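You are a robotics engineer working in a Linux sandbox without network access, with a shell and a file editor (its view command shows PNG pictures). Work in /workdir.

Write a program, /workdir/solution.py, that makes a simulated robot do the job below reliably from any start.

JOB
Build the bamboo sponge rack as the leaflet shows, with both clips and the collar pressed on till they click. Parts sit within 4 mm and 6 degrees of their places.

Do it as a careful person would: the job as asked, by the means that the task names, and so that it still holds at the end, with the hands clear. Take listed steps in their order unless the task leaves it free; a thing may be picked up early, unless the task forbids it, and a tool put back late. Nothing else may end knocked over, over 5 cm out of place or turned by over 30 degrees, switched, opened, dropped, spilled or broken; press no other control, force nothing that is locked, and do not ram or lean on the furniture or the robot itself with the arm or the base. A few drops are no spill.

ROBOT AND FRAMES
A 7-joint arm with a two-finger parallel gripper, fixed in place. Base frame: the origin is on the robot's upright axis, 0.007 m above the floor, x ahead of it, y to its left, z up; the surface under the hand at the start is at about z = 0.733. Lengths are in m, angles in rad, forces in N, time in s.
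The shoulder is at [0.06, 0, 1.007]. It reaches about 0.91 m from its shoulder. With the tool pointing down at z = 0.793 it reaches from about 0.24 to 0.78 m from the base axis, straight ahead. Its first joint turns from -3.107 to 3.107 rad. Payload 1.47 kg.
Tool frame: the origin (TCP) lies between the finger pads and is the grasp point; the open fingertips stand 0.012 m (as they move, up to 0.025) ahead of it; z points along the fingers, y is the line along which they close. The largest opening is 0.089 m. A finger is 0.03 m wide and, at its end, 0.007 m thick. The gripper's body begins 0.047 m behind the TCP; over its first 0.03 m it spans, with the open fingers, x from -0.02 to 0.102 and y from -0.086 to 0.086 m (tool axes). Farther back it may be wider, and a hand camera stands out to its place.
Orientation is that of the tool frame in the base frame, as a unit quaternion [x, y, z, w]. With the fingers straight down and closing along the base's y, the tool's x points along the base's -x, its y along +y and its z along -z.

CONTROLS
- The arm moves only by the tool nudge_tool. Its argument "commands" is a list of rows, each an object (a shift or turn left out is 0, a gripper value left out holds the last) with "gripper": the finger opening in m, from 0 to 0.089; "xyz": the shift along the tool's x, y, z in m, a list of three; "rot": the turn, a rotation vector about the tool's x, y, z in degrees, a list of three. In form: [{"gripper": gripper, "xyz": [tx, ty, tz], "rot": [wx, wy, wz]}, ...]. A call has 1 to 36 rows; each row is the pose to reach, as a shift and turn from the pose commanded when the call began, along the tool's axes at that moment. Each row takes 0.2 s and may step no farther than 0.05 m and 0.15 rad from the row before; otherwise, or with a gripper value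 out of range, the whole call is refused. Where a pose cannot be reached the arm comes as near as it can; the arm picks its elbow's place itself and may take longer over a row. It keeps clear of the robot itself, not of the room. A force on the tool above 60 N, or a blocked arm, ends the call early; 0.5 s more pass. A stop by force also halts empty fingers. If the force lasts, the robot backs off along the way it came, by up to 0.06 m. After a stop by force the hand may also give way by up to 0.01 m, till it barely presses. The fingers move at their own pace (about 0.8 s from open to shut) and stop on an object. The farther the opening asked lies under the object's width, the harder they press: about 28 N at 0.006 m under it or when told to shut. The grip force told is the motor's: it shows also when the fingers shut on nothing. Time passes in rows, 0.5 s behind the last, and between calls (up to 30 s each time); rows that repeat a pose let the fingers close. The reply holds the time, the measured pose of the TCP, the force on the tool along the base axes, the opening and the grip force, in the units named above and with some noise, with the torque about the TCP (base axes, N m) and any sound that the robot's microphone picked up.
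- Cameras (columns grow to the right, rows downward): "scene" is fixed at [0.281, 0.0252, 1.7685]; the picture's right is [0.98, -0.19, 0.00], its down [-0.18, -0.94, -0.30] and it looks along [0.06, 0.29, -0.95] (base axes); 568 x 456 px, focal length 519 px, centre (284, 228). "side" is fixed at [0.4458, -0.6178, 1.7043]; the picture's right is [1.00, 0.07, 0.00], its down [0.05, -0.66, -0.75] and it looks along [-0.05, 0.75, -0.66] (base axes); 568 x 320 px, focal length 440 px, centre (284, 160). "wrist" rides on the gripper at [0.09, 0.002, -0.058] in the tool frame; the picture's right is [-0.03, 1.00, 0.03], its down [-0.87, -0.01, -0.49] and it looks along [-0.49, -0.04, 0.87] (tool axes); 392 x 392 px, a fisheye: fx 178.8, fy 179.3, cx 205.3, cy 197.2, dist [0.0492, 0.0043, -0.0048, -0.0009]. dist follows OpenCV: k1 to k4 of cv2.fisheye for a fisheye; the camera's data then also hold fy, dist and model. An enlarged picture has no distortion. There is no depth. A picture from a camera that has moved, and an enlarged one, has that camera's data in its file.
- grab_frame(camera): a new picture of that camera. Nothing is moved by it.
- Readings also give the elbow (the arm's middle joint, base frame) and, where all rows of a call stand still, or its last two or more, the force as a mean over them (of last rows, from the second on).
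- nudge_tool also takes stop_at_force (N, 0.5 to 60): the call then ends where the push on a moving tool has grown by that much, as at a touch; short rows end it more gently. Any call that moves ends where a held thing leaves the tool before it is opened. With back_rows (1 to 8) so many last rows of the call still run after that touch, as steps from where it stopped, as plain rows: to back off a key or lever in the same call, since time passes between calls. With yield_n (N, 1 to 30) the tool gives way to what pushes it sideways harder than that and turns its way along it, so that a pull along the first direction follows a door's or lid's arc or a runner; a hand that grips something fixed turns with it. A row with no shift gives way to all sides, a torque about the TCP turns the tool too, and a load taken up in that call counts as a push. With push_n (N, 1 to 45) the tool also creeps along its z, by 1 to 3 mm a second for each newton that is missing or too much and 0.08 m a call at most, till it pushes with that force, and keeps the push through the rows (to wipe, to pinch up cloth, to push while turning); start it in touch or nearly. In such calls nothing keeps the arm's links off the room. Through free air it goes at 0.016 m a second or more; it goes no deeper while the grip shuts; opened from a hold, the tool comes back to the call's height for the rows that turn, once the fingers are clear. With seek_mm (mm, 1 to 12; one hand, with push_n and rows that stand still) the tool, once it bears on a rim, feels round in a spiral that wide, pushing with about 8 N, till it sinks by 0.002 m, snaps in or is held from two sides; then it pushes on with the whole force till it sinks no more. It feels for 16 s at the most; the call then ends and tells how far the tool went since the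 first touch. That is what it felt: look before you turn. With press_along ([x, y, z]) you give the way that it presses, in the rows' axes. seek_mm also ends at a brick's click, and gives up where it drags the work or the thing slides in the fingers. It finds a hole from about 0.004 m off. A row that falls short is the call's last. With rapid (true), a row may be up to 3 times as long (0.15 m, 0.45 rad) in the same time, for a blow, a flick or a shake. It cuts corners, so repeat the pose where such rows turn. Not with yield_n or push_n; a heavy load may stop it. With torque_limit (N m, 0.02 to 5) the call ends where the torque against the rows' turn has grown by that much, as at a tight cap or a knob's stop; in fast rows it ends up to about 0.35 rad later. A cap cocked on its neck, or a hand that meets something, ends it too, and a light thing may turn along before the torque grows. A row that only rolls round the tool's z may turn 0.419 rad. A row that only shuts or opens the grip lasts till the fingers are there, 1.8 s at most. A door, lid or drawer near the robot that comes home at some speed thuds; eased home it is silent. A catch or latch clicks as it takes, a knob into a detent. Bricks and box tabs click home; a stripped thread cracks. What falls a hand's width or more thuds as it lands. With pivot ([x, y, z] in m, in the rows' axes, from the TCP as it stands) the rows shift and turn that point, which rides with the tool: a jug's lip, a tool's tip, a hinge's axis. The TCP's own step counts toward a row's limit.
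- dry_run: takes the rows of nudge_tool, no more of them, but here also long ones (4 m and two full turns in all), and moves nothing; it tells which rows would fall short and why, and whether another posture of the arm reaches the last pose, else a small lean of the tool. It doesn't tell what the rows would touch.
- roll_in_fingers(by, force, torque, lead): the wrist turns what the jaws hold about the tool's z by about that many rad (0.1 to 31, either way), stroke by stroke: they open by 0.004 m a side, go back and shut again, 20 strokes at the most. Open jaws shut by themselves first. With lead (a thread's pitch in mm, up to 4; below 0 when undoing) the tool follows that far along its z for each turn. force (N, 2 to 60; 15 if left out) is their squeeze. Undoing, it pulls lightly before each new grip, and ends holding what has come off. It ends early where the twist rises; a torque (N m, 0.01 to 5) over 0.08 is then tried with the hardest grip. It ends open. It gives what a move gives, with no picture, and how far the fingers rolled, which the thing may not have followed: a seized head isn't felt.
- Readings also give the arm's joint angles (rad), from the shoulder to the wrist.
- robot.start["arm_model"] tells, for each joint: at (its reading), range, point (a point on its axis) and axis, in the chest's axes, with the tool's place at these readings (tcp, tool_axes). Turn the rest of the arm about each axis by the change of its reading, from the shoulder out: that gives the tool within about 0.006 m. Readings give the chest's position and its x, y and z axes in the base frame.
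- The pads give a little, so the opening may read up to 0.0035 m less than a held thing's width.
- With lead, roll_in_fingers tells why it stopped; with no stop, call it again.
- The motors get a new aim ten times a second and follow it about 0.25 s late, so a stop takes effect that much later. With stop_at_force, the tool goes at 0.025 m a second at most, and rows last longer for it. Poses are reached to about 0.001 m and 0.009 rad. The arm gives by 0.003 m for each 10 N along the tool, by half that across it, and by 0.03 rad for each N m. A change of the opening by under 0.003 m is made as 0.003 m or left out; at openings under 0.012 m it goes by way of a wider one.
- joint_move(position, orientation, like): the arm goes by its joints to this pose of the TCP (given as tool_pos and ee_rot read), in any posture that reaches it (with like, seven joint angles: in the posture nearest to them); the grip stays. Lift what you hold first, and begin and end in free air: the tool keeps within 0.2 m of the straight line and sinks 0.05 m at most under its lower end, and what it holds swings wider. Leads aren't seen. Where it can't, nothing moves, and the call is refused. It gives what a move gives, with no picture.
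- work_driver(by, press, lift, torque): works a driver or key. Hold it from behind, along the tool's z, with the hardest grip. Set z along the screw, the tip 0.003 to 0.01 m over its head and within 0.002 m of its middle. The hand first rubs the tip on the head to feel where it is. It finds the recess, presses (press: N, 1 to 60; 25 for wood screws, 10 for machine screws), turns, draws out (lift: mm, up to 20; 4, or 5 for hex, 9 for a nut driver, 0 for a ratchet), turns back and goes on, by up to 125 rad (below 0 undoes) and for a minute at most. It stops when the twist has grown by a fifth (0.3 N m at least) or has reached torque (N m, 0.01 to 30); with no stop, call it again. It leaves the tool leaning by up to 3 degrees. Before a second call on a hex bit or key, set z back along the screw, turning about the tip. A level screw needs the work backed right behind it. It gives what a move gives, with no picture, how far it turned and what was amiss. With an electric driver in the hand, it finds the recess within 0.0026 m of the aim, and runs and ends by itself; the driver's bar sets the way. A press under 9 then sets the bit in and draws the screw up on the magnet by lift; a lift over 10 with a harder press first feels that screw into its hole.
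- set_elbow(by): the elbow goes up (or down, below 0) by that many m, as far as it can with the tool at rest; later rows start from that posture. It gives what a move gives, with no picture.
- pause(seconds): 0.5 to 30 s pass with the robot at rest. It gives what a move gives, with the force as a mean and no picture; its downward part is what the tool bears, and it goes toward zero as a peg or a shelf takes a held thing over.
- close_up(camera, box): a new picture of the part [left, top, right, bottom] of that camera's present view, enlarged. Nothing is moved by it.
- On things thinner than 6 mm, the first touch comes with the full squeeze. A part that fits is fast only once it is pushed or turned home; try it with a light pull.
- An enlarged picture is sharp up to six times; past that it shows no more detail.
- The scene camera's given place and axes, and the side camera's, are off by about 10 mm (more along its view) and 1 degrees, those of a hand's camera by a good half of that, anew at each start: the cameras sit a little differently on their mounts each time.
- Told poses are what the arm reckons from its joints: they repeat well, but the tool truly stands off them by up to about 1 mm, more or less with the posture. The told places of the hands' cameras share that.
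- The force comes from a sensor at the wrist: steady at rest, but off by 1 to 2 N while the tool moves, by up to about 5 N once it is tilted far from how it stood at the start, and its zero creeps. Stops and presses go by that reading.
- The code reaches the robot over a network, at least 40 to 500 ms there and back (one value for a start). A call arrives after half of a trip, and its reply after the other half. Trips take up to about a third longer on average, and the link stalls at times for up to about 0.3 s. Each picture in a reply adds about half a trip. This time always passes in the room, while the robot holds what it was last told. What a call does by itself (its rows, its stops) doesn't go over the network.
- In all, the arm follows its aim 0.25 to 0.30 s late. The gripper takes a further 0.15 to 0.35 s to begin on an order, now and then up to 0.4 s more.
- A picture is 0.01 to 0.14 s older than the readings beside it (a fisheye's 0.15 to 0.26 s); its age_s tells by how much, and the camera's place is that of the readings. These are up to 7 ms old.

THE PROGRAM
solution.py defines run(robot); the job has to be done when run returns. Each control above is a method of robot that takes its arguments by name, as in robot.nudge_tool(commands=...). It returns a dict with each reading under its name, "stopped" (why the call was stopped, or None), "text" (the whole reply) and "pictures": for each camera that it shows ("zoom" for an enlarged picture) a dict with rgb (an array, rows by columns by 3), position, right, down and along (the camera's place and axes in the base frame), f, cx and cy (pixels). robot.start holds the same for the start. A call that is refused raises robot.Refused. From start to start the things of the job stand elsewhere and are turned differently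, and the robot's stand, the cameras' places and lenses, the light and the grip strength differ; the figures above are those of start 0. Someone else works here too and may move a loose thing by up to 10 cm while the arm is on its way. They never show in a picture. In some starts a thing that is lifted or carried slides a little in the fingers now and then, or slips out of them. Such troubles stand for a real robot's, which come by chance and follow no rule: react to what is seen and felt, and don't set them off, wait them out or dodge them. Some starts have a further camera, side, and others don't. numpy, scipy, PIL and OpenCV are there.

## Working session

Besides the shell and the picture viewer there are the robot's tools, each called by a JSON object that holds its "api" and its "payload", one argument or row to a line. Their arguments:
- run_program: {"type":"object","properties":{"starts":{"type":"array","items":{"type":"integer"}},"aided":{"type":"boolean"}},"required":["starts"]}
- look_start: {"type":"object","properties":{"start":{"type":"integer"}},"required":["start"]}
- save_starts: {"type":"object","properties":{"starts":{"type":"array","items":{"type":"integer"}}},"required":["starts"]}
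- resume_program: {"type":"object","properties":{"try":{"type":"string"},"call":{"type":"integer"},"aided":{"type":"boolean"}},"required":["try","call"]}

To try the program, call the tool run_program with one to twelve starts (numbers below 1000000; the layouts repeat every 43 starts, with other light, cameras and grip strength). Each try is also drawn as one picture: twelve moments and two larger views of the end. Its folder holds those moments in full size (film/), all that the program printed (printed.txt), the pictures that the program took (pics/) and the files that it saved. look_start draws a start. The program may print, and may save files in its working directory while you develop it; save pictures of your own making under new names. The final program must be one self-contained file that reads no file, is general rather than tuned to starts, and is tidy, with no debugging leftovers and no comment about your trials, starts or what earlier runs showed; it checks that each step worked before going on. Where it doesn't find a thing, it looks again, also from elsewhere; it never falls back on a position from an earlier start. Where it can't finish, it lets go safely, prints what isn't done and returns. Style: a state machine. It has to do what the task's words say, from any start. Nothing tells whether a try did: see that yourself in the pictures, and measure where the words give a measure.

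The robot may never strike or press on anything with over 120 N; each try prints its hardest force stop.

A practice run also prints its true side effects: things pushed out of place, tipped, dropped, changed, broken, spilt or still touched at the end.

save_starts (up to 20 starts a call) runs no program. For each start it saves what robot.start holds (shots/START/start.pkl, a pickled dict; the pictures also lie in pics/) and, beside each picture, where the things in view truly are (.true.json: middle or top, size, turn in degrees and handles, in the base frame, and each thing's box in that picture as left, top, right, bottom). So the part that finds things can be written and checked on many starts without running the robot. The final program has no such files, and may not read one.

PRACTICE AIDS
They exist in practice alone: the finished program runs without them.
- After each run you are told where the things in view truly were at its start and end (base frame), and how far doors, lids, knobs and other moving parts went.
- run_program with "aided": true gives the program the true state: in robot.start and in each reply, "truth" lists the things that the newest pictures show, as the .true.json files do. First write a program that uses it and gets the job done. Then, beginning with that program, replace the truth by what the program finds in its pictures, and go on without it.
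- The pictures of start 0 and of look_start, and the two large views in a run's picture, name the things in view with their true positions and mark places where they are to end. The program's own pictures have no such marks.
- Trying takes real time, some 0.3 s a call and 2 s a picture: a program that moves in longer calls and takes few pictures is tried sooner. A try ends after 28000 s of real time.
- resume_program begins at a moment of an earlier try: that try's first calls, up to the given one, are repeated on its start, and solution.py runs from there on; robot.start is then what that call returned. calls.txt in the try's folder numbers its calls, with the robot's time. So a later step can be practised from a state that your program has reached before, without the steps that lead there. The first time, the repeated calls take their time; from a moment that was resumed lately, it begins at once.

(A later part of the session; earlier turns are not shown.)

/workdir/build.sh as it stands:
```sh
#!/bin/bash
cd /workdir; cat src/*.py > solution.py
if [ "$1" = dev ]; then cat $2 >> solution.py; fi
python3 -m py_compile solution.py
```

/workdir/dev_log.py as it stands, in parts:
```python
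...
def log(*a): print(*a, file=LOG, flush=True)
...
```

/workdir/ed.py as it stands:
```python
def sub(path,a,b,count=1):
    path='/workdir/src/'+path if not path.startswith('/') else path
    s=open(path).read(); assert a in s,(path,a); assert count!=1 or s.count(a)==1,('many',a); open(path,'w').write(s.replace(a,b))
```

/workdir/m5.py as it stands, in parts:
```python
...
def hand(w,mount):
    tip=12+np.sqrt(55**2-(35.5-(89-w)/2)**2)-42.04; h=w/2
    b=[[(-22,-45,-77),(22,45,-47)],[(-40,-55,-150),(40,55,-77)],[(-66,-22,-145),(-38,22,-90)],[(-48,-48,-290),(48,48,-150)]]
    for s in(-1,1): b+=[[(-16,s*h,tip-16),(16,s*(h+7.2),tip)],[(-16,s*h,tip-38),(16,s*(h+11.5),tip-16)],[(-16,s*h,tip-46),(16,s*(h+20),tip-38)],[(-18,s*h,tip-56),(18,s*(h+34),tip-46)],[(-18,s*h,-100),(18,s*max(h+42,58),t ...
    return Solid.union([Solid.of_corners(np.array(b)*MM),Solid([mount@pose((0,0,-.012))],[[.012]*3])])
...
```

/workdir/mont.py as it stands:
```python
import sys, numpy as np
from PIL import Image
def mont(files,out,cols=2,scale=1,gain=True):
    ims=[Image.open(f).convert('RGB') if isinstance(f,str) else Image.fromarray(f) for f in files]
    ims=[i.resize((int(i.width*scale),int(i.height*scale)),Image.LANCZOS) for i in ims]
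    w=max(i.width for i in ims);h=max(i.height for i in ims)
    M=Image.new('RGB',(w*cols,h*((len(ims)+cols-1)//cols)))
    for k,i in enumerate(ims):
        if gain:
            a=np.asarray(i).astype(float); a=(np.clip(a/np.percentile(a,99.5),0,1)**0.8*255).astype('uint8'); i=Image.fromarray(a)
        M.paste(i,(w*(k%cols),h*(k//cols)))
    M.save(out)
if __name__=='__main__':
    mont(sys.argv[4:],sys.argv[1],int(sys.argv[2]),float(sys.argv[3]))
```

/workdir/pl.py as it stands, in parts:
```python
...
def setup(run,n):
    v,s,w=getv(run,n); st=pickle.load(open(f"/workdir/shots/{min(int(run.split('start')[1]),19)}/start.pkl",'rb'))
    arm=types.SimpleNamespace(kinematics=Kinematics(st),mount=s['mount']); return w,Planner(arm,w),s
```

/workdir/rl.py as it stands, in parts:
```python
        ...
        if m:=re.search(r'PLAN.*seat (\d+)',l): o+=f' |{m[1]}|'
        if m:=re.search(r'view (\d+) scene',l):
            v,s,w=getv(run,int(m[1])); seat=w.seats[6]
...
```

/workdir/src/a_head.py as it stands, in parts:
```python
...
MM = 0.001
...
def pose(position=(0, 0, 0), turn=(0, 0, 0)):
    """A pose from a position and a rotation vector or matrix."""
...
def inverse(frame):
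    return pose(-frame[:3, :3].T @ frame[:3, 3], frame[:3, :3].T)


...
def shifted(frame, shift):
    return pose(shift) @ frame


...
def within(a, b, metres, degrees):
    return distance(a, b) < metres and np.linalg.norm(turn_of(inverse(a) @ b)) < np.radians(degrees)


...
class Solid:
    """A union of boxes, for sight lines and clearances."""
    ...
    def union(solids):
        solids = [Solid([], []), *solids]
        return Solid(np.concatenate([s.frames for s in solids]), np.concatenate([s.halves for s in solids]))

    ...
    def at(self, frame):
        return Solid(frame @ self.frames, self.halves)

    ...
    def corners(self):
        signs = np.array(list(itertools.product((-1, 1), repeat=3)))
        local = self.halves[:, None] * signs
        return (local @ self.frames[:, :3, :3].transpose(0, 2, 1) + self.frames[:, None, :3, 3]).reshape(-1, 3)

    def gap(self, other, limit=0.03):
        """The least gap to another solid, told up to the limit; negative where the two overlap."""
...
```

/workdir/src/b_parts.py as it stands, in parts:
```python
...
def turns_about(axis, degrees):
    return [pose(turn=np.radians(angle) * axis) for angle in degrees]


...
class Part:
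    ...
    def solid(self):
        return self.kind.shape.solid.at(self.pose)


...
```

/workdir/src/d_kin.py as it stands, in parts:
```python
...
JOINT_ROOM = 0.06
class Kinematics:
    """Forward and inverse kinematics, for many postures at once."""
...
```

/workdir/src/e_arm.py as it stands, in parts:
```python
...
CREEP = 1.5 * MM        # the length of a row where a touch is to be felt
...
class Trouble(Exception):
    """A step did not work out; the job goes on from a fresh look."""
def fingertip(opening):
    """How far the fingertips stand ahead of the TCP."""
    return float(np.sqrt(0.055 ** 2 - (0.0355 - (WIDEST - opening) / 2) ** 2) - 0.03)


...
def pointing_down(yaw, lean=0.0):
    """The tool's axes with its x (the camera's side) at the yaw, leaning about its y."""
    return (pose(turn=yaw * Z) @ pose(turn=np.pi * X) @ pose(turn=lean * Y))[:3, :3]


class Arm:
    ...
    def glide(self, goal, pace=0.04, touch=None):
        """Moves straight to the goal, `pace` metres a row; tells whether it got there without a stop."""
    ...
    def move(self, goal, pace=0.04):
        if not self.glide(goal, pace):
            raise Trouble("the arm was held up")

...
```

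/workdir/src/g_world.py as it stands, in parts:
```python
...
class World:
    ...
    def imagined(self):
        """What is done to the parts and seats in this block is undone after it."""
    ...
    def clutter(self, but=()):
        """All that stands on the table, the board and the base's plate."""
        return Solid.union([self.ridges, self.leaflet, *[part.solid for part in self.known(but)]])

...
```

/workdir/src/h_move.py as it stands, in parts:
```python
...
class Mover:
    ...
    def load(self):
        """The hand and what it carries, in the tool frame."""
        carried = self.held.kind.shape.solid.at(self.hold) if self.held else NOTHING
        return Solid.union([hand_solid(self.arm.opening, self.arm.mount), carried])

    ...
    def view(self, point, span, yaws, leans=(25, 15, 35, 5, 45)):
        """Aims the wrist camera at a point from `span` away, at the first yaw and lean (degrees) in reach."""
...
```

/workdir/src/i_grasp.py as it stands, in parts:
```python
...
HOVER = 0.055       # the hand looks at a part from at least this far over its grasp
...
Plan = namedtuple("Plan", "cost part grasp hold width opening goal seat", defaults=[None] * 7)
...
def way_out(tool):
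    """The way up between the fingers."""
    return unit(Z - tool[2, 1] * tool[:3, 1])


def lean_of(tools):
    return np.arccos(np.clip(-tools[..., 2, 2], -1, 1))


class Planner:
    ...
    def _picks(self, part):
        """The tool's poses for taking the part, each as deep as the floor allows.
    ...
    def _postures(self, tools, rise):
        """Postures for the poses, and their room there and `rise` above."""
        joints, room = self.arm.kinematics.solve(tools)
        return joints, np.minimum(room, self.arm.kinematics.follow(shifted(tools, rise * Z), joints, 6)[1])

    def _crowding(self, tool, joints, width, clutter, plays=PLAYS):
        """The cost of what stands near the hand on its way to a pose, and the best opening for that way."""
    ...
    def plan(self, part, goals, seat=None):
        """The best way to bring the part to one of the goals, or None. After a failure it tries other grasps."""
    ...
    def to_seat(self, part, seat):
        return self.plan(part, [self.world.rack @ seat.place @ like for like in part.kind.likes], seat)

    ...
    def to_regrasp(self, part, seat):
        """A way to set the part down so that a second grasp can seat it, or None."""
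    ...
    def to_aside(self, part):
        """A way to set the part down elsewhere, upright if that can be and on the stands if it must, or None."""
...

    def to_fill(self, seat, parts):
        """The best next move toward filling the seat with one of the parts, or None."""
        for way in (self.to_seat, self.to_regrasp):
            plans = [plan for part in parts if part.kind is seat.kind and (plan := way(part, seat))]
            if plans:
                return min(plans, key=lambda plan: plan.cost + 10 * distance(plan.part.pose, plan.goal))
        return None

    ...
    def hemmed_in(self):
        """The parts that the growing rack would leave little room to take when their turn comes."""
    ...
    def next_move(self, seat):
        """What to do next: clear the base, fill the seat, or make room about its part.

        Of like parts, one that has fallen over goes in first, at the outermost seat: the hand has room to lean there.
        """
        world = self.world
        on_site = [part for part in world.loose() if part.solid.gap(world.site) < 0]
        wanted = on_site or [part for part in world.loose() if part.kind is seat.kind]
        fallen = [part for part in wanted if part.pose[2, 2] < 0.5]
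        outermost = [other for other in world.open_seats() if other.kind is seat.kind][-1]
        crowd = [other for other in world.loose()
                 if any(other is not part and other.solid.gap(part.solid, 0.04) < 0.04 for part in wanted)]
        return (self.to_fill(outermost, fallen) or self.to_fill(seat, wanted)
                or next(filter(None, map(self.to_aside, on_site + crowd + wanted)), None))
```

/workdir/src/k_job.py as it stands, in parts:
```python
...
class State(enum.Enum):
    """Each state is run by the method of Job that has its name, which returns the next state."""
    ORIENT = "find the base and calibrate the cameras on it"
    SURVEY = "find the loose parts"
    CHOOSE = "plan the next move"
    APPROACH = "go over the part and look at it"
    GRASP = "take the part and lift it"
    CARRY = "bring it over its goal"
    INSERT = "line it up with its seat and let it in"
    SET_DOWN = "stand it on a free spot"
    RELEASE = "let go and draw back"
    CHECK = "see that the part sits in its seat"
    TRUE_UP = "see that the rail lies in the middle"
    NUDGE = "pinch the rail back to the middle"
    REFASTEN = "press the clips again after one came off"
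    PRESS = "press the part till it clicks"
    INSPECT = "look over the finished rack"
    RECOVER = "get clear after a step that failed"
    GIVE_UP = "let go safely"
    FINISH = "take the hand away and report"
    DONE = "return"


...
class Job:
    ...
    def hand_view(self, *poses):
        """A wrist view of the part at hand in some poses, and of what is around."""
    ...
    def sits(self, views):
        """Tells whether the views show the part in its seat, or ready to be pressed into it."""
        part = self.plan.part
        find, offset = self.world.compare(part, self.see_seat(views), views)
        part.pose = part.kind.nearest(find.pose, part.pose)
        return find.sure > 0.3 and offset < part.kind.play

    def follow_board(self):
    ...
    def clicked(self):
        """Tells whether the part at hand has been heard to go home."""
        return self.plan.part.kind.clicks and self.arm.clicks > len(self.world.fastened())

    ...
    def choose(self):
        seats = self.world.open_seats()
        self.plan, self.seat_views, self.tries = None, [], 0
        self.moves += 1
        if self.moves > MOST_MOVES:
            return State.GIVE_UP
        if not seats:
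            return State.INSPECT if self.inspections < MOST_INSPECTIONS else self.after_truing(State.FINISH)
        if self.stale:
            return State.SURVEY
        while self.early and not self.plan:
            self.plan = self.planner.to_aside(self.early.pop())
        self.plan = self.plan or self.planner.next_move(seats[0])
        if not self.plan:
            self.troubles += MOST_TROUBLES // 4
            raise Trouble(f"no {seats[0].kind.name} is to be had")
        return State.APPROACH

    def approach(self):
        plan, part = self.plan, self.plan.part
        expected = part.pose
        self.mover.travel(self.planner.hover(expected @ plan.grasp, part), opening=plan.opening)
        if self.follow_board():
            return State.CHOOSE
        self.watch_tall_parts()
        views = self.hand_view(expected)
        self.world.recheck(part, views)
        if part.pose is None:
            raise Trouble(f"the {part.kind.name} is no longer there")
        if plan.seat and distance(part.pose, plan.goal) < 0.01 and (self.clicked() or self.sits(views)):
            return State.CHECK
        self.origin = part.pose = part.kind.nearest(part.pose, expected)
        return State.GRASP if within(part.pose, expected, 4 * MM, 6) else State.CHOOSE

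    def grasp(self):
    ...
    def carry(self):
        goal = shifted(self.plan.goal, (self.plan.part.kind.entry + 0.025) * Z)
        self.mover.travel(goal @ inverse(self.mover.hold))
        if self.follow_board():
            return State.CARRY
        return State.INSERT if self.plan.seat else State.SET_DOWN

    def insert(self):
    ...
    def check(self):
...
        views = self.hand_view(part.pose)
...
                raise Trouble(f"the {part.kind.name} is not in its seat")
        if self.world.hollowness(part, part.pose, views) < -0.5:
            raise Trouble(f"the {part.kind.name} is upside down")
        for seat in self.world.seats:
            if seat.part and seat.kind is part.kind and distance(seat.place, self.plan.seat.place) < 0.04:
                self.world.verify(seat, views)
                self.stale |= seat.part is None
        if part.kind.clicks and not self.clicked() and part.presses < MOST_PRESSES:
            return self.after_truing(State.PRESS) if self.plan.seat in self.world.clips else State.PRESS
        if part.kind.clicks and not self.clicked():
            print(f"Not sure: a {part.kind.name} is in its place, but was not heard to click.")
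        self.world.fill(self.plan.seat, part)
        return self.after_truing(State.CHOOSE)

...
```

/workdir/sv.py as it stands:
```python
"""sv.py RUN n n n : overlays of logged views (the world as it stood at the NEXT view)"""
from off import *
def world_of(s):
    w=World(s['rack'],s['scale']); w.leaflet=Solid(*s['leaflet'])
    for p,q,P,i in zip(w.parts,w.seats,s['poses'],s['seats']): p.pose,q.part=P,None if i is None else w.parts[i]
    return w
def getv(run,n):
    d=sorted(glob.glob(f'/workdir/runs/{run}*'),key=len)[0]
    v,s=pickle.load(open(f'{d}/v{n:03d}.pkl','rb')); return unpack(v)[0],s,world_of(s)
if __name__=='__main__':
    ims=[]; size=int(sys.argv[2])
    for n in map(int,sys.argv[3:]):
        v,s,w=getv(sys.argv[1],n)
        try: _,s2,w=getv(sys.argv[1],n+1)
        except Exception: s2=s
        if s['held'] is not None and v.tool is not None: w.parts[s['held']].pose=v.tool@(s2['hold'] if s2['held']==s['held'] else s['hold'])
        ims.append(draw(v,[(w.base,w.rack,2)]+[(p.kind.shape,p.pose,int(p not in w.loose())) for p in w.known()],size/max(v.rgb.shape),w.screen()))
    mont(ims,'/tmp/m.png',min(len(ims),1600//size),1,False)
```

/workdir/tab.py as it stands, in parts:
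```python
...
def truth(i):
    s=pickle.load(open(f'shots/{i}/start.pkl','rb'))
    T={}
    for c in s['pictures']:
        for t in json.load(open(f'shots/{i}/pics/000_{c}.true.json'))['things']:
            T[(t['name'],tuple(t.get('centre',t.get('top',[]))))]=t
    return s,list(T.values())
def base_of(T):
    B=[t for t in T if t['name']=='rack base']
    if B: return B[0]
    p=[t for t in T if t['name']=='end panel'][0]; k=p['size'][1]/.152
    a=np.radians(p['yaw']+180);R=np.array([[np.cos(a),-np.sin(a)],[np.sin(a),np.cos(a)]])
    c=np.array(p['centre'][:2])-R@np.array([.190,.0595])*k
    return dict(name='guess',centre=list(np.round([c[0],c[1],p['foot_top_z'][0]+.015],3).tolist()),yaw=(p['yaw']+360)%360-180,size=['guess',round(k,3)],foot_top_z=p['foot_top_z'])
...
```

```bash
cd /workdir && cat > /tmp/e.py <<'E'
from ed import sub
sub('k_job.py','''        part = self.plan.part
        views = self.hand_view(part.pose)
        if not self.clicked() and not self.sits(views):
            raise Trouble(f"the {part.kind.name} is not in its seat")
''','''        """From above, a part that stands proud can look seated; in doubt it is also looked at from a slant."""
        part, goal = self.plan.part, self.plan.goal
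        proud = not part.kind.clicks and (part.pose - goal)[2, 3] > part.kind.play
        views = self.hand_view(part.pose)
        if not self.clicked() and (proud or not self.sits(views)):
            if self.mover.view(goal[:3, 3], 0.25, (-45, -135, 45, 135, 0, 180), leans=(-10, 0, 10)):
                views, self.seat_views = self.hand_view(part.pose, goal), []
            if not self.sits(views):
                raise Trouble(f"the {part.kind.name} is not in its seat")
''')
E
PYTHONPATH=. python3 /tmp/e.py; ./build.sh dev dev_log.py; f=runs/025_start59/log.txt; grep -n "PLAN\|TROUBLE\|^   [a-z ]* \[.*T[0-9]\|LOST" $f | cut -c1-330; cat pl.py; cat runs/025_start59/printed.txt
```

```text
106:    panel [233.4  57.   67.1]T0;  panel [185.8  57.   66.4]T0; holder [335.1  99.6  45.7]T0; holder [351.   22.4  21.1]T0; collar [310.2 -97.    9.6]T0; l clip [  62.  -121.1    7.6]T0; l clip [193.3 -80.9   7.9]T0; slat [-165.1 -126.1   10.6]T0; slat [ 26.  170.7  -7.5]T90; slat [-305.     8.8   11. ]T0; slat [-405.2   48.8
108:   PLAN end panel seat 0 cost 0.5 from [185.8  57.   66.4] to [-121.4    0.    79.8] w 10 open 26 lean [0. 0.] tcp [-0.  56.  60.4]
167:   PLAN end panel seat 1 cost 1.3 from [232.9  56.6  67. ] to [40.2  0.  79.8] w 10 open 26 lean [0.1 0.1] tcp [-0.  56.  60.4]
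219:   PLAN slat seat None cost 6.8 from [-405.2   48.8   -6.7] to [ 256.6 -114.1   97.8] w 21 open 37 lean [45. 45.] tcp [-13.4 -25.4  -0. ]
256:   PLAN slat seat 5 cost 3.4 from [ 256.5 -114.    98.8] to [-40.6 -62.7  56.1] w 9 open 25 lean [60. 30.] tcp [-9.4  0.  22. ]
307:   PLAN slat seat 2 cost 0.2 from [-165.1 -126.1   10.6] to [-40.6  17.1  56.1] w 9 open 25 lean [0.2 0. ] tcp [ 0.  -0.  24.5]
357:   PLAN slat seat 3 cost 1.4 from [-305.     8.8   11. ] to [-40.6  -9.5  56.1] w 9 open 25 lean [0.2 0. ] tcp [ 0.  -0.  24.5]
407:   TROUBLE
436:   holder [335.   99.6  45.1]T0; holder [351.   22.6  20. ]T0; collar [310.1 -97.    8.6]T0; l clip [  61.9 -121.2    7.4]T0; l clip [193.  -81.    7.6]T0; slat [ 26.  170.5  -7.4]T90; h rail [-345.8    9.     7.9]T0
438:   TROUBLE
"""setup(run, view n) -> world, planner"""
from sv import *
import types,time
def setup(run,n):
    v,s,w=getv(run,n); st=pickle.load(open(f"/workdir/shots/{min(int(run.split('start')[1]),19)}/start.pkl",'rb'))
    arm=types.SimpleNamespace(kinematics=Kinematics(st),mount=s['mount']); return w,Planner(arm,w),s
Could not plan the next move: no slat is to be had.
Could not plan the next move: no slat is to be had.
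real 570 troubles 14 open 7
```

```bash
cd /workdir && f=runs/025_start59/log.txt; sed -n '106,125p' $f | grep view | head -1; cat > /tmp/t.py <<'E'
import sys; sys.path.insert(0,'/workdir')
from pl import *
import re
L=open('runs/025_start59/log.txt').read().split('PLAN')[1]; n=int(re.findall(r'view (\d+)',L)[0])
w,P,s=setup('025_start59',n); P.arm.kinematics=Kinematics(pickle.load(open('shots/59/start.pkl','rb')))
sl=[p for p in w.parts if p.kind.name=='slat']; rk=lambda T:(inverse(w.rack)@T)[:3,3]*1e3
print('leaflet',[rk(f) for f in w.leaflet.frames],w.leaflet.halves*1e3)
def show(p): return p and (round(p.cost,1),p.seat and w.seats.index(p.seat),rk(p.goal),np.degrees([lean_of(T@inverse(p.hold)) for T in (p.part.pose,p.goal)]))
for p in sl: print(rk(p.pose),(inverse(w.rack)@p.pose)[:3,0],round(p.solid.gap(w.site,.12),3),round(np.linalg.norm((p.pose[:3,3]-P.arm.kinematics.shoulder)[:2]),3))
p=sl[1]; print([w.parts.index(x) for x in P.hemmed_in()],w.parts.index(p))
print(show(P.to_aside(p)),show(P.to_regrasp(p,w.seats[4])),show(P.to_seat(p,w.seats[5])))
picks=list(P._picks(p)); J,room=P._postures(np.array([k.tool for k in picks]),HOVER); print(len(picks),(room>JOINT_ROOM).sum())
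cl=w.clutter(but=[p]); print(sorted([round(1e3*P.hand(k.width+.006).at(k.tool).gap(cl,.03)) for k,r in zip(picks,room) if r>JOINT_ROOM])[-8:], sorted([round(1e3*P.hand(k.width+.006).at(k.tool).gap(w.slabs,.03),1) for k,r in zip(picks,room) if r>JOINT_ROOM])[-8:])
print(n)
E
python3 /tmp/t.py
```

```text
   view 14 scene (456, 568)
leaflet [array([-129.82,  303.83,  128.59]), array([-131.22,  324.94,   -0.9 ])] [[212.  152.5   5. ]
 [212.   92.5   2. ]]
[-165.08 -126.09   10.6 ] [1.   0.01 0.  ] 0.044 0.488
[ 26.02 170.7   -7.53] [-1.    0.05  0.  ] 0.079 0.728
[-305.01    8.8    10.97] [0. 1. 0.] 0.12 0.675
[-405.16   48.83   -6.75] [-0.15  0.99  0.  ] 0.12 0.766
[8] 8
None None None
245 66
[27, 27, 27, 27, 29, 29, 29, 29] [-3.0, -3.0, -2.9, -2.9, -2.7, -2.7, -2.7, -2.7]
14
```

```bash
cd /workdir && cat tp.py; python3 -c "
import json,glob
d=json.load(open(glob.glob('shots/59/pics/*scene.true.json')[0])); print([(t['centre'],t['yaw'],t['tilt']) for t in d['things'] if t['name']=='slat'])"; cat off.py | head -40
```

```text
"""offline planner test on true layouts"""
import os; os.environ['OMP_NUM_THREADS']=os.environ['OPENBLAS_NUM_THREADS']='1'
from off import *
class FakeRobot:
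    def __init__(s,st): s.start=st
    def grab_frame(s,camera): return s.start
def true_world(n):
    for m in (n,n+43):
        s,T=tab.truth(m)
        if len(T)>=14: break
    b=tab.base_of(T); p=[t for t in T if t['name']=='end panel'][0]; sc=p['size'][2]/.140
    W=World(pose([*b['centre'][:2],b['foot_top_z'][0]],np.radians(b['yaw'])*Z),sc)
    W.leaflet=leaflet_shape().done(1).solid.at(W.rack@pose((0,.215,-.003)))
    for t in T:
        if t['name'] in W.kinds:
            k=W.kinds[t['name']]; P=pose(t['centre'],np.radians(t['yaw'])*Z)
            if t['tilt'] and t['tilt']>60 and k.name!='cloth rail': P=P@pose(turn=QUARTER*X)
            if W.lost(k): W.lost(k)[0].pose=W.laid(k,P)
    if n==16:
        from sv import getv
        W=getv('019_start16',17)[2]
        for p in W.parts:
            if p.kind.name=='rail clip': p.pose=pose(p.pose[:3,3],np.arctan2(-p.pose[0,1],p.pose[1,1])*Z)
    return s,W
def one(n):
    s,W=true_world(n); arm=Arm(FakeRobot(s)); P=Planner(arm,W); o=f'{n}:'; t=time.time(); M=Mover(arm,W)
    def route(x):
        try:
            T=x.part.pose@x.grasp; H=P.hover(T,x.part); (j,),_=arm.kinematics.solve(H[None])
            M._route(H,j,hand_solid(x.opening,arm.mount))
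            T=shifted(T,0.03*Z); (j,),_=arm.kinematics.solve(T[None]); arm.aim=T; arm.reading={'joint angles':j,'grip_width':x.width}
            M.held,M.hold=x.part,x.hold
            H=shifted(x.goal,(x.part.kind.entry+.025)*Z)@inverse(x.hold); (j,),_=arm.kinematics.solve(H[None]); M._route(H,j,M.load()); r=''
        except Trouble: r=' NOROUTE'+('held' if M.held else '')
        M.held=None; x.part.pose=x.goal; H=P.hover(x.goal@inverse(x.hold),x.part); (j,),_=arm.kinematics.solve(H[None]); arm.aim=H; arm.reading={'joint angles':j,'grip_width':x.width+.006}
        return r
    def say(x):
        a,b=[np.degrees(lean_of(T@inverse(x.hold))) for T in (x.part.pose,x.goal)]; k=x.part.kind
        o=f" {'' if x.seat else 'ASIDE '}{k.name[-4:]} {x.cost:.1f}"+(f" L{a:.0f}/{b:.0f}" if max(a,b)>3 else '')+(f" p{(x.opening-x.width)*1e3:.0f}" if x.opening-x.width<.015 else '')+(f" w{x.width*1e3:.0f}" if abs(x.width-k.pinches[0].width)>.002 else '')+','
        r=route(x); return o+r if x.cost>4 or r or not x.seat else ''
    for p in P.hemmed_in():
        x=P.to_aside(p); o+=' EARLY'+(say(x) if x else ' none')
    for seat in W.seats:
        if not [p for p in W.loose() if p.kind is seat.kind]: o+=f' [{seat.kind.name} unseen]'; continue
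        for _ in range(4):
            x=P.next_move(seat)
            if not x: o+=f' FAIL({seat.kind.name})'; break
            o+=say(x)
            if x.seat: seat.part=x.part; break
    return o+f' {time.time()-t:.0f}s'
if __name__=='__main__':
    from multiprocessing import Pool
    with Pool(2) as p:
        for o in p.imap(one,list(map(int,sys.argv[1:])) or range(20)): print(o,flush=True)
[([0.217, 0.462, 0.76], -46.0, 0), ([0.563, 0.526, 0.743], 130.0, 90), ([0.18, 0.756, 0.743], 52.0, 90), ([0.219, 0.657, 0.76], -137.0, 0)]
"""offline helpers: loads the current src and recorded data"""
import glob,pickle,time,sys,json
for _f in sorted(glob.glob('/workdir/src/*.py')): exec(compile(open(_f).read(),_f,'exec'))
from mont import mont
np.set_printoptions(precision=2,suppress=True,linewidth=170)
def unpack(o):
    if isinstance(o,dict) and 'rgb' in o and 'blind' in o:
        v=View(o,o['camera'],Solid(*o['blind'])); v.tool=o.get('tool'); v.opening=o.get('opening'); return v
    if isinstance(o,dict): return {k:unpack(x) for k,x in o.items()}
    if isinstance(o,list): return [unpack(x) for x in o]
    return o
def load(path): return unpack(pickle.load(open(path,'rb')))
def draw(view,items,k=2,screen=NOTHING,colours=[(255,0,255),(0,255,0),(255,255,0),(0,255,255)]):
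    im=cv2.resize(view.rgb,None,fx=k,fy=k,interpolation=cv2.INTER_CUBIC).astype(float); im=(np.clip(im/np.percentile(im,99),0,1)**.7*255).astype('uint8')
    for n,(sh,T,*c) in enumerate(items):
        p,t,_=sh.edges_from(carry(np.linalg.inv(T),view.eye)); p=carry(T,p); p=p[carry(inverse(view.camera),p)[:,2]>.01]; p=p[~Solid.union([view.blind,screen]).hides(p,view.eye)]
        d=2 if k>=2 else 1
        for u in view.project(p):
            u=np.round((u+.5)*k-d/2).astype(int)
            if (u>=0).all(): im[u[1]:u[1]+d,u[0]:u[0]+d]=colours[c[0] if c else 0]
    return im
import tab
RUNS=sorted(glob.glob('/workdir/runs/01[0-2]_start*/data.pkl'))
def number(path): return int(path.split('start')[1].split('/')[0])
def things(n):
    T={}
    for i in (n%43,n%43+43):
        L=tab.truth(i)[1]; z=[t for t in L if t['name']=='end panel'][0]['centre'][2]
        for t in L: T.setdefault((t['name'],round(t['centre'][0],2),round(t['centre'][1],2)),t)
    return list(T.values())
```

{"api": "save_starts", "payload": {
  "starts": [86,87,88,89,90,91,92,93,94,95,96,97,98,99,100,101,102,103,104,105]
}}

```text
shots/86: start.pkl, pics/000_scene.true.json, pics/000_wrist.true.json, pics/000_side.true.json
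shots/87: start.pkl, pics/000_scene.true.json, pics/000_wrist.true.json, pics/000_side.true.json
shots/88: start.pkl, pics/000_scene.true.json, pics/000_wrist.true.json, pics/000_side.true.json
shots/89: start.pkl, pics/000_scene.true.json, pics/000_wrist.true.json, pics/000_side.true.json
shots/90: start.pkl, pics/000_scene.true.json, pics/000_wrist.true.json, pics/000_side.true.json
shots/91: start.pkl, pics/000_scene.true.json, pics/000_wrist.true.json, pics/000_side.true.json
shots/92: start.pkl, pics/000_scene.true.json, pics/000_wrist.true.json, pics/000_side.true.json
shots/93: start.pkl, pics/000_scene.true.json, pics/000_wrist.true.json, pics/000_side.true.json
shots/94: start.pkl, pics/000_scene.true.json, pics/000_wrist.true.json, pics/000_side.true.json
shots/95: start.pkl, pics/000_scene.true.json, pics/000_wrist.true.json, pics/000_side.true.json
shots/96: start.pkl, pics/000_scene.true.json, pics/000_wrist.true.json, pics/000_side.true.json
shots/97: start.pkl, pics/000_scene.true.json, pics/000_wrist.true.json, pics/000_side.true.json
shots/98: start.pkl, pics/000_scene.true.json, pics/000_wrist.true.json, pics/000_side.true.json
shots/99: start.pkl, pics/000_scene.true.json, pics/000_wrist.true.json, pics/000_side.true.json
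shots/100: start.pkl, pics/000_scene.true.json, pics/000_wrist.true.json, pics/000_side.true.json
shots/101: start.pkl, pics/000_scene.true.json, pics/000_wrist.true.json, pics/000_side.true.json
shots/102: start.pkl, pics/000_scene.true.json, pics/000_wrist.true.json, pics/000_side.true.json
shots/103: start.pkl, pics/000_scene.true.json, pics/000_wrist.true.json, pics/000_side.true.json
shots/104: start.pkl, pics/000_scene.true.json, pics/000_wrist.true.json, pics/000_side.true.json
shots/105: start.pkl, pics/000_scene.true.json, pics/000_wrist.true.json, pics/000_side.true.json
```

{"api": "save_starts", "payload": {
  "starts": [129,130,131,132,133,134,135,136,137,138,139,140,141,142,143,144,145,146,147,148]
}}

```text
shots/129: start.pkl, pics/000_scene.true.json, pics/000_wrist.true.json, pics/000_side.true.json
shots/130: start.pkl, pics/000_scene.true.json, pics/000_wrist.true.json, pics/000_side.true.json
shots/131: start.pkl, pics/000_scene.true.json, pics/000_wrist.true.json, pics/000_side.true.json
shots/132: start.pkl, pics/000_scene.true.json, pics/000_wrist.true.json, pics/000_side.true.json
shots/133: start.pkl, pics/000_scene.true.json, pics/000_wrist.true.json, pics/000_side.true.json
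shots/134: start.pkl, pics/000_scene.true.json, pics/000_wrist.true.json, pics/000_side.true.json
shots/135: start.pkl, pics/000_scene.true.json, pics/000_wrist.true.json, pics/000_side.true.json
shots/136: start.pkl, pics/000_scene.true.json, pics/000_wrist.true.json, pics/000_side.true.json
shots/137: start.pkl, pics/000_scene.true.json, pics/000_wrist.true.json, pics/000_side.true.json
shots/138: start.pkl, pics/000_scene.true.json, pics/000_wrist.true.json, pics/000_side.true.json
shots/139: start.pkl, pics/000_scene.true.json, pics/000_wrist.true.json, pics/000_side.true.json
shots/140: start.pkl, pics/000_scene.true.json, pics/000_wrist.true.json, pics/000_side.true.json
shots/141: start.pkl, pics/000_scene.true.json, pics/000_wrist.true.json, pics/000_side.true.json
shots/142: start.pkl, pics/000_scene.true.json, pics/000_wrist.true.json, pics/000_side.true.json
shots/143: start.pkl, pics/000_scene.true.json, pics/000_wrist.true.json, pics/000_side.true.json
shots/144: start.pkl, pics/000_scene.true.json, pics/000_wrist.true.json, pics/000_side.true.json
shots/145: start.pkl, pics/000_scene.true.json, pics/000_wrist.true.json, pics/000_side.true.json
shots/146: start.pkl, pics/000_scene.true.json, pics/000_wrist.true.json, pics/000_side.true.json
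shots/147: start.pkl, pics/000_scene.true.json, pics/000_wrist.true.json, pics/000_side.true.json
shots/148: start.pkl, pics/000_scene.true.json, pics/000_wrist.true.json, pics/000_side.true.json
```

```bash
cd /workdir && cat > /tmp/t.py <<'E'
import sys; sys.path.insert(0,'/workdir')
from off import *
for n in range(20):
    o=[]
    for m in (n,n+43,n+86,n+129):
        s,T=tab.truth(m); b=tab.base_of(T); R=inverse(pose(b['centre'],np.radians(b['yaw'])*Z))
        o.append(f"{len(T)}:"+' '.join(f"{t['name'][-4:]}{carry(R,np.array(t['centre']))[0]*1e3:.0f},{carry(R,np.array(t['centre']))[1]*1e3:.0f}" for t in T if (t['tilt'] or 0)>40 and t['name'][-4:] not in('rail','flet')))
    if len(''.join(o))>12: print(n,' | '.join(o))
E
python3 /tmp/t.py
```

```text
16 12:slat26,175 slat-407,47 | 14:slat25,171 slat-404,47 | 14:slat26,174 slat-404,50 | 14:slat24,164 slat-412,46
```

```bash
cd /workdir && cat > /tmp/e.py <<'E'
from ed import sub
sub('i_grasp.py','''    def to_fill(self''','''    def _fingertip_on(self, part, way):
        """A pose of the shut hand on top of the part, with room to move by `way`; or None."""
        top = np.append(part.pose[:2, 3], part.solid.corners()[:, 2].max())
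        x, y, _ = self.arm.kinematics.shoulder - top
        clutter = self.world.clutter(but=[part])
        for yaw, cant in [*itertools.product(range(0, 360, 45), [0]), (-90, -0.25), (90, 0.25), (-90, -0.5), (90, 0.5)]:
            tip = pose(top, pointing_down(np.arctan2(y, x) + np.radians(yaw))) @ pose(turn=cant * X)
            tool = shifted(tip @ pose(-fingertip(0) * Z), 7 * MM * abs(cant) * Z)
            ends = np.array([tool, shifted(tool, way)])
            if all(room > JOINT_ROOM and self._crowding(end, joints, 0.0, clutter, [0.0])[0] < np.inf
                   for end, joints, room in zip(ends, *self._postures(ends, HOVER))):
                return tool
        return None

    def to_drag(self, part):
        """A way to slide a low part, under the fingertips, to where the fingers can get round it; or None."""
        world, heights = self.world, part.solid.corners()[:, 2]
        steps = [slab for slab in world.slabs if slab.corners()[:, 2].max() > heights.min() + 4 * MM]
        walls = Solid.union([world.clutter(but=[part]), *steps])

        def gap(way):
            return part.solid.at(pose(way)).gap(walls, 0.03)

        ways = [length * turn[:3, 0] for length in (0.02, 0.04, 0.07) for turn in turns_about(Z, range(0, 360, 20))]
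        ways = [way for way in ways if min(gap(share * way) for share in (0.25, 0.5, 0.75, 1)) > 0]
        for way in sorted(ways, key=lambda way: -gap(way))[:8] if np.ptp(heights) < 0.025 else ():
            with world.imagined():
                part.pose = goal = shifted(part.pose, way)
                free = self.to_aside(part)
            tool = self._fingertip_on(part, way) if free else None
            if tool is not None:
                return Plan(0.0, part, inverse(part.pose) @ tool, inverse(tool) @ part.pose, 0.0, 0.0, goal)
        return None

    def to_free(self, parts):
        """A way to bring one of the parts out into the open, or None."""
        return next(filter(None, itertools.chain(map(self.to_aside, parts), map(self.to_drag, parts))), None)

    def to_fill(self''')
sub('i_grasp.py','''        return (self.to_fill(outermost, fallen) or self.to_fill(seat, wanted)
                or next(filter(None, map(self.to_aside, on_site + crowd + wanted)), None))''','''        return self.to_fill(outermost, fallen) or self.to_fill(seat, wanted) or self.to_free(on_site + crowd + wanted)''')
sub('k_job.py','self.planner.to_aside(self.early.pop())','self.planner.to_free([self.early.pop()])')
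sub('k_job.py','''        return State.GRASP if within(part.pose, expected, 4 * MM, 6) else State.CHOOSE
''','''        if not within(part.pose, expected, 4 * MM, 6):
            return State.CHOOSE
        return State.GRASP if plan.width else State.DRAG

    def drag(self):
        arm, plan, part = self.arm, self.plan, self.plan.part
        tool = part.pose @ plan.grasp
        arm.move(shifted(tool, 0.025 * way_out(tool)))
        arm.glide(shifted(tool, -5 * MM * way_out(tool)), CREEP, touch=4)
        arm.glide(shifted(arm.aim, -4 * MM * Z), CREEP)
        arm.glide(shifted(arm.aim, (plan.goal - part.pose)[:3, 3] * (1, 1, 0)), 2 * CREEP, touch=15)
        arm.glide(shifted(arm.aim, HOVER * Z), 0.01)
        part.pose, self.stale = plan.goal, True
        return State.CHOOSE
''')
sub('k_job.py','''    GRASP = "take''','''    DRAG = "slide it out of a tight spot"
    GRASP = "take''')
E
PYTHONPATH=. python3 /tmp/e.py; grep -n "__getitem__" -A3 src/a_head.py; sed -i '/^print(show(P.to_aside/,$d' /tmp/t.py 2>/dev/null; cat > /tmp/t.py <<'E'
import sys; sys.path.insert(0,'/workdir')
from pl import *
w,P,s=setup('025_start59',14); P.arm.kinematics=Kinematics(pickle.load(open('shots/59/start.pkl','rb')))
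rk=lambda T:(inverse(w.rack)@T)[:3,3]*1e3
def show(p): return p and (round(p.cost,1),p.seat and w.seats.index(p.seat),rk(p.goal),np.degrees([lean_of(T@inverse(p.hold)) for T in (p.part.pose,p.goal)]),(inverse(w.rack)@p.part.pose@p.grasp)[:3,2])
p=w.parts[8]; t=time.time(); x=P.to_free([p]); print(show(x),time.time()-t)
p.pose=x.goal; print(show(P.to_free([p])),show(P.to_fill(w.seats[5],[p])))
E
python3 /tmp/t.py
```

```text
100:    def __getitem__(self, which):
101-        return Solid(self.frames[which], self.halves[which])
102-
103-    def at(self, frame):
(0.0, None, array([ 33.93, 189.07,  -7.53]), array([14.32, 14.32]), array([-0.01,  0.25, -0.97])) 3.1989409923553467
(np.float64(7.3), None, array([-171.08,  114.05,    4.23]), array([0.09, 0.17]), array([ 0.01,  0.15, -0.99])) None
```

```bash
cd /workdir && ./build.sh dev dev_log.py && cat DROPS MAXTROUBLE; ls STOP 2>/dev/null; cat > tv.py <<'E'
"""tv.py RUN : true end places (from the saved reply, if any)"""
import sys,glob,os
for d in sorted(glob.glob(f'runs/{sys.argv[1]}*'))[:1]: print([f for f in os.listdir(d) if not f.endswith('.pkl')])
E
python3 tv.py 031
```

```text
{}
8
['log.txt', 'film', 'calls.txt', 'solution.py', 'printed.txt', 'pics', 'film.png']
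```

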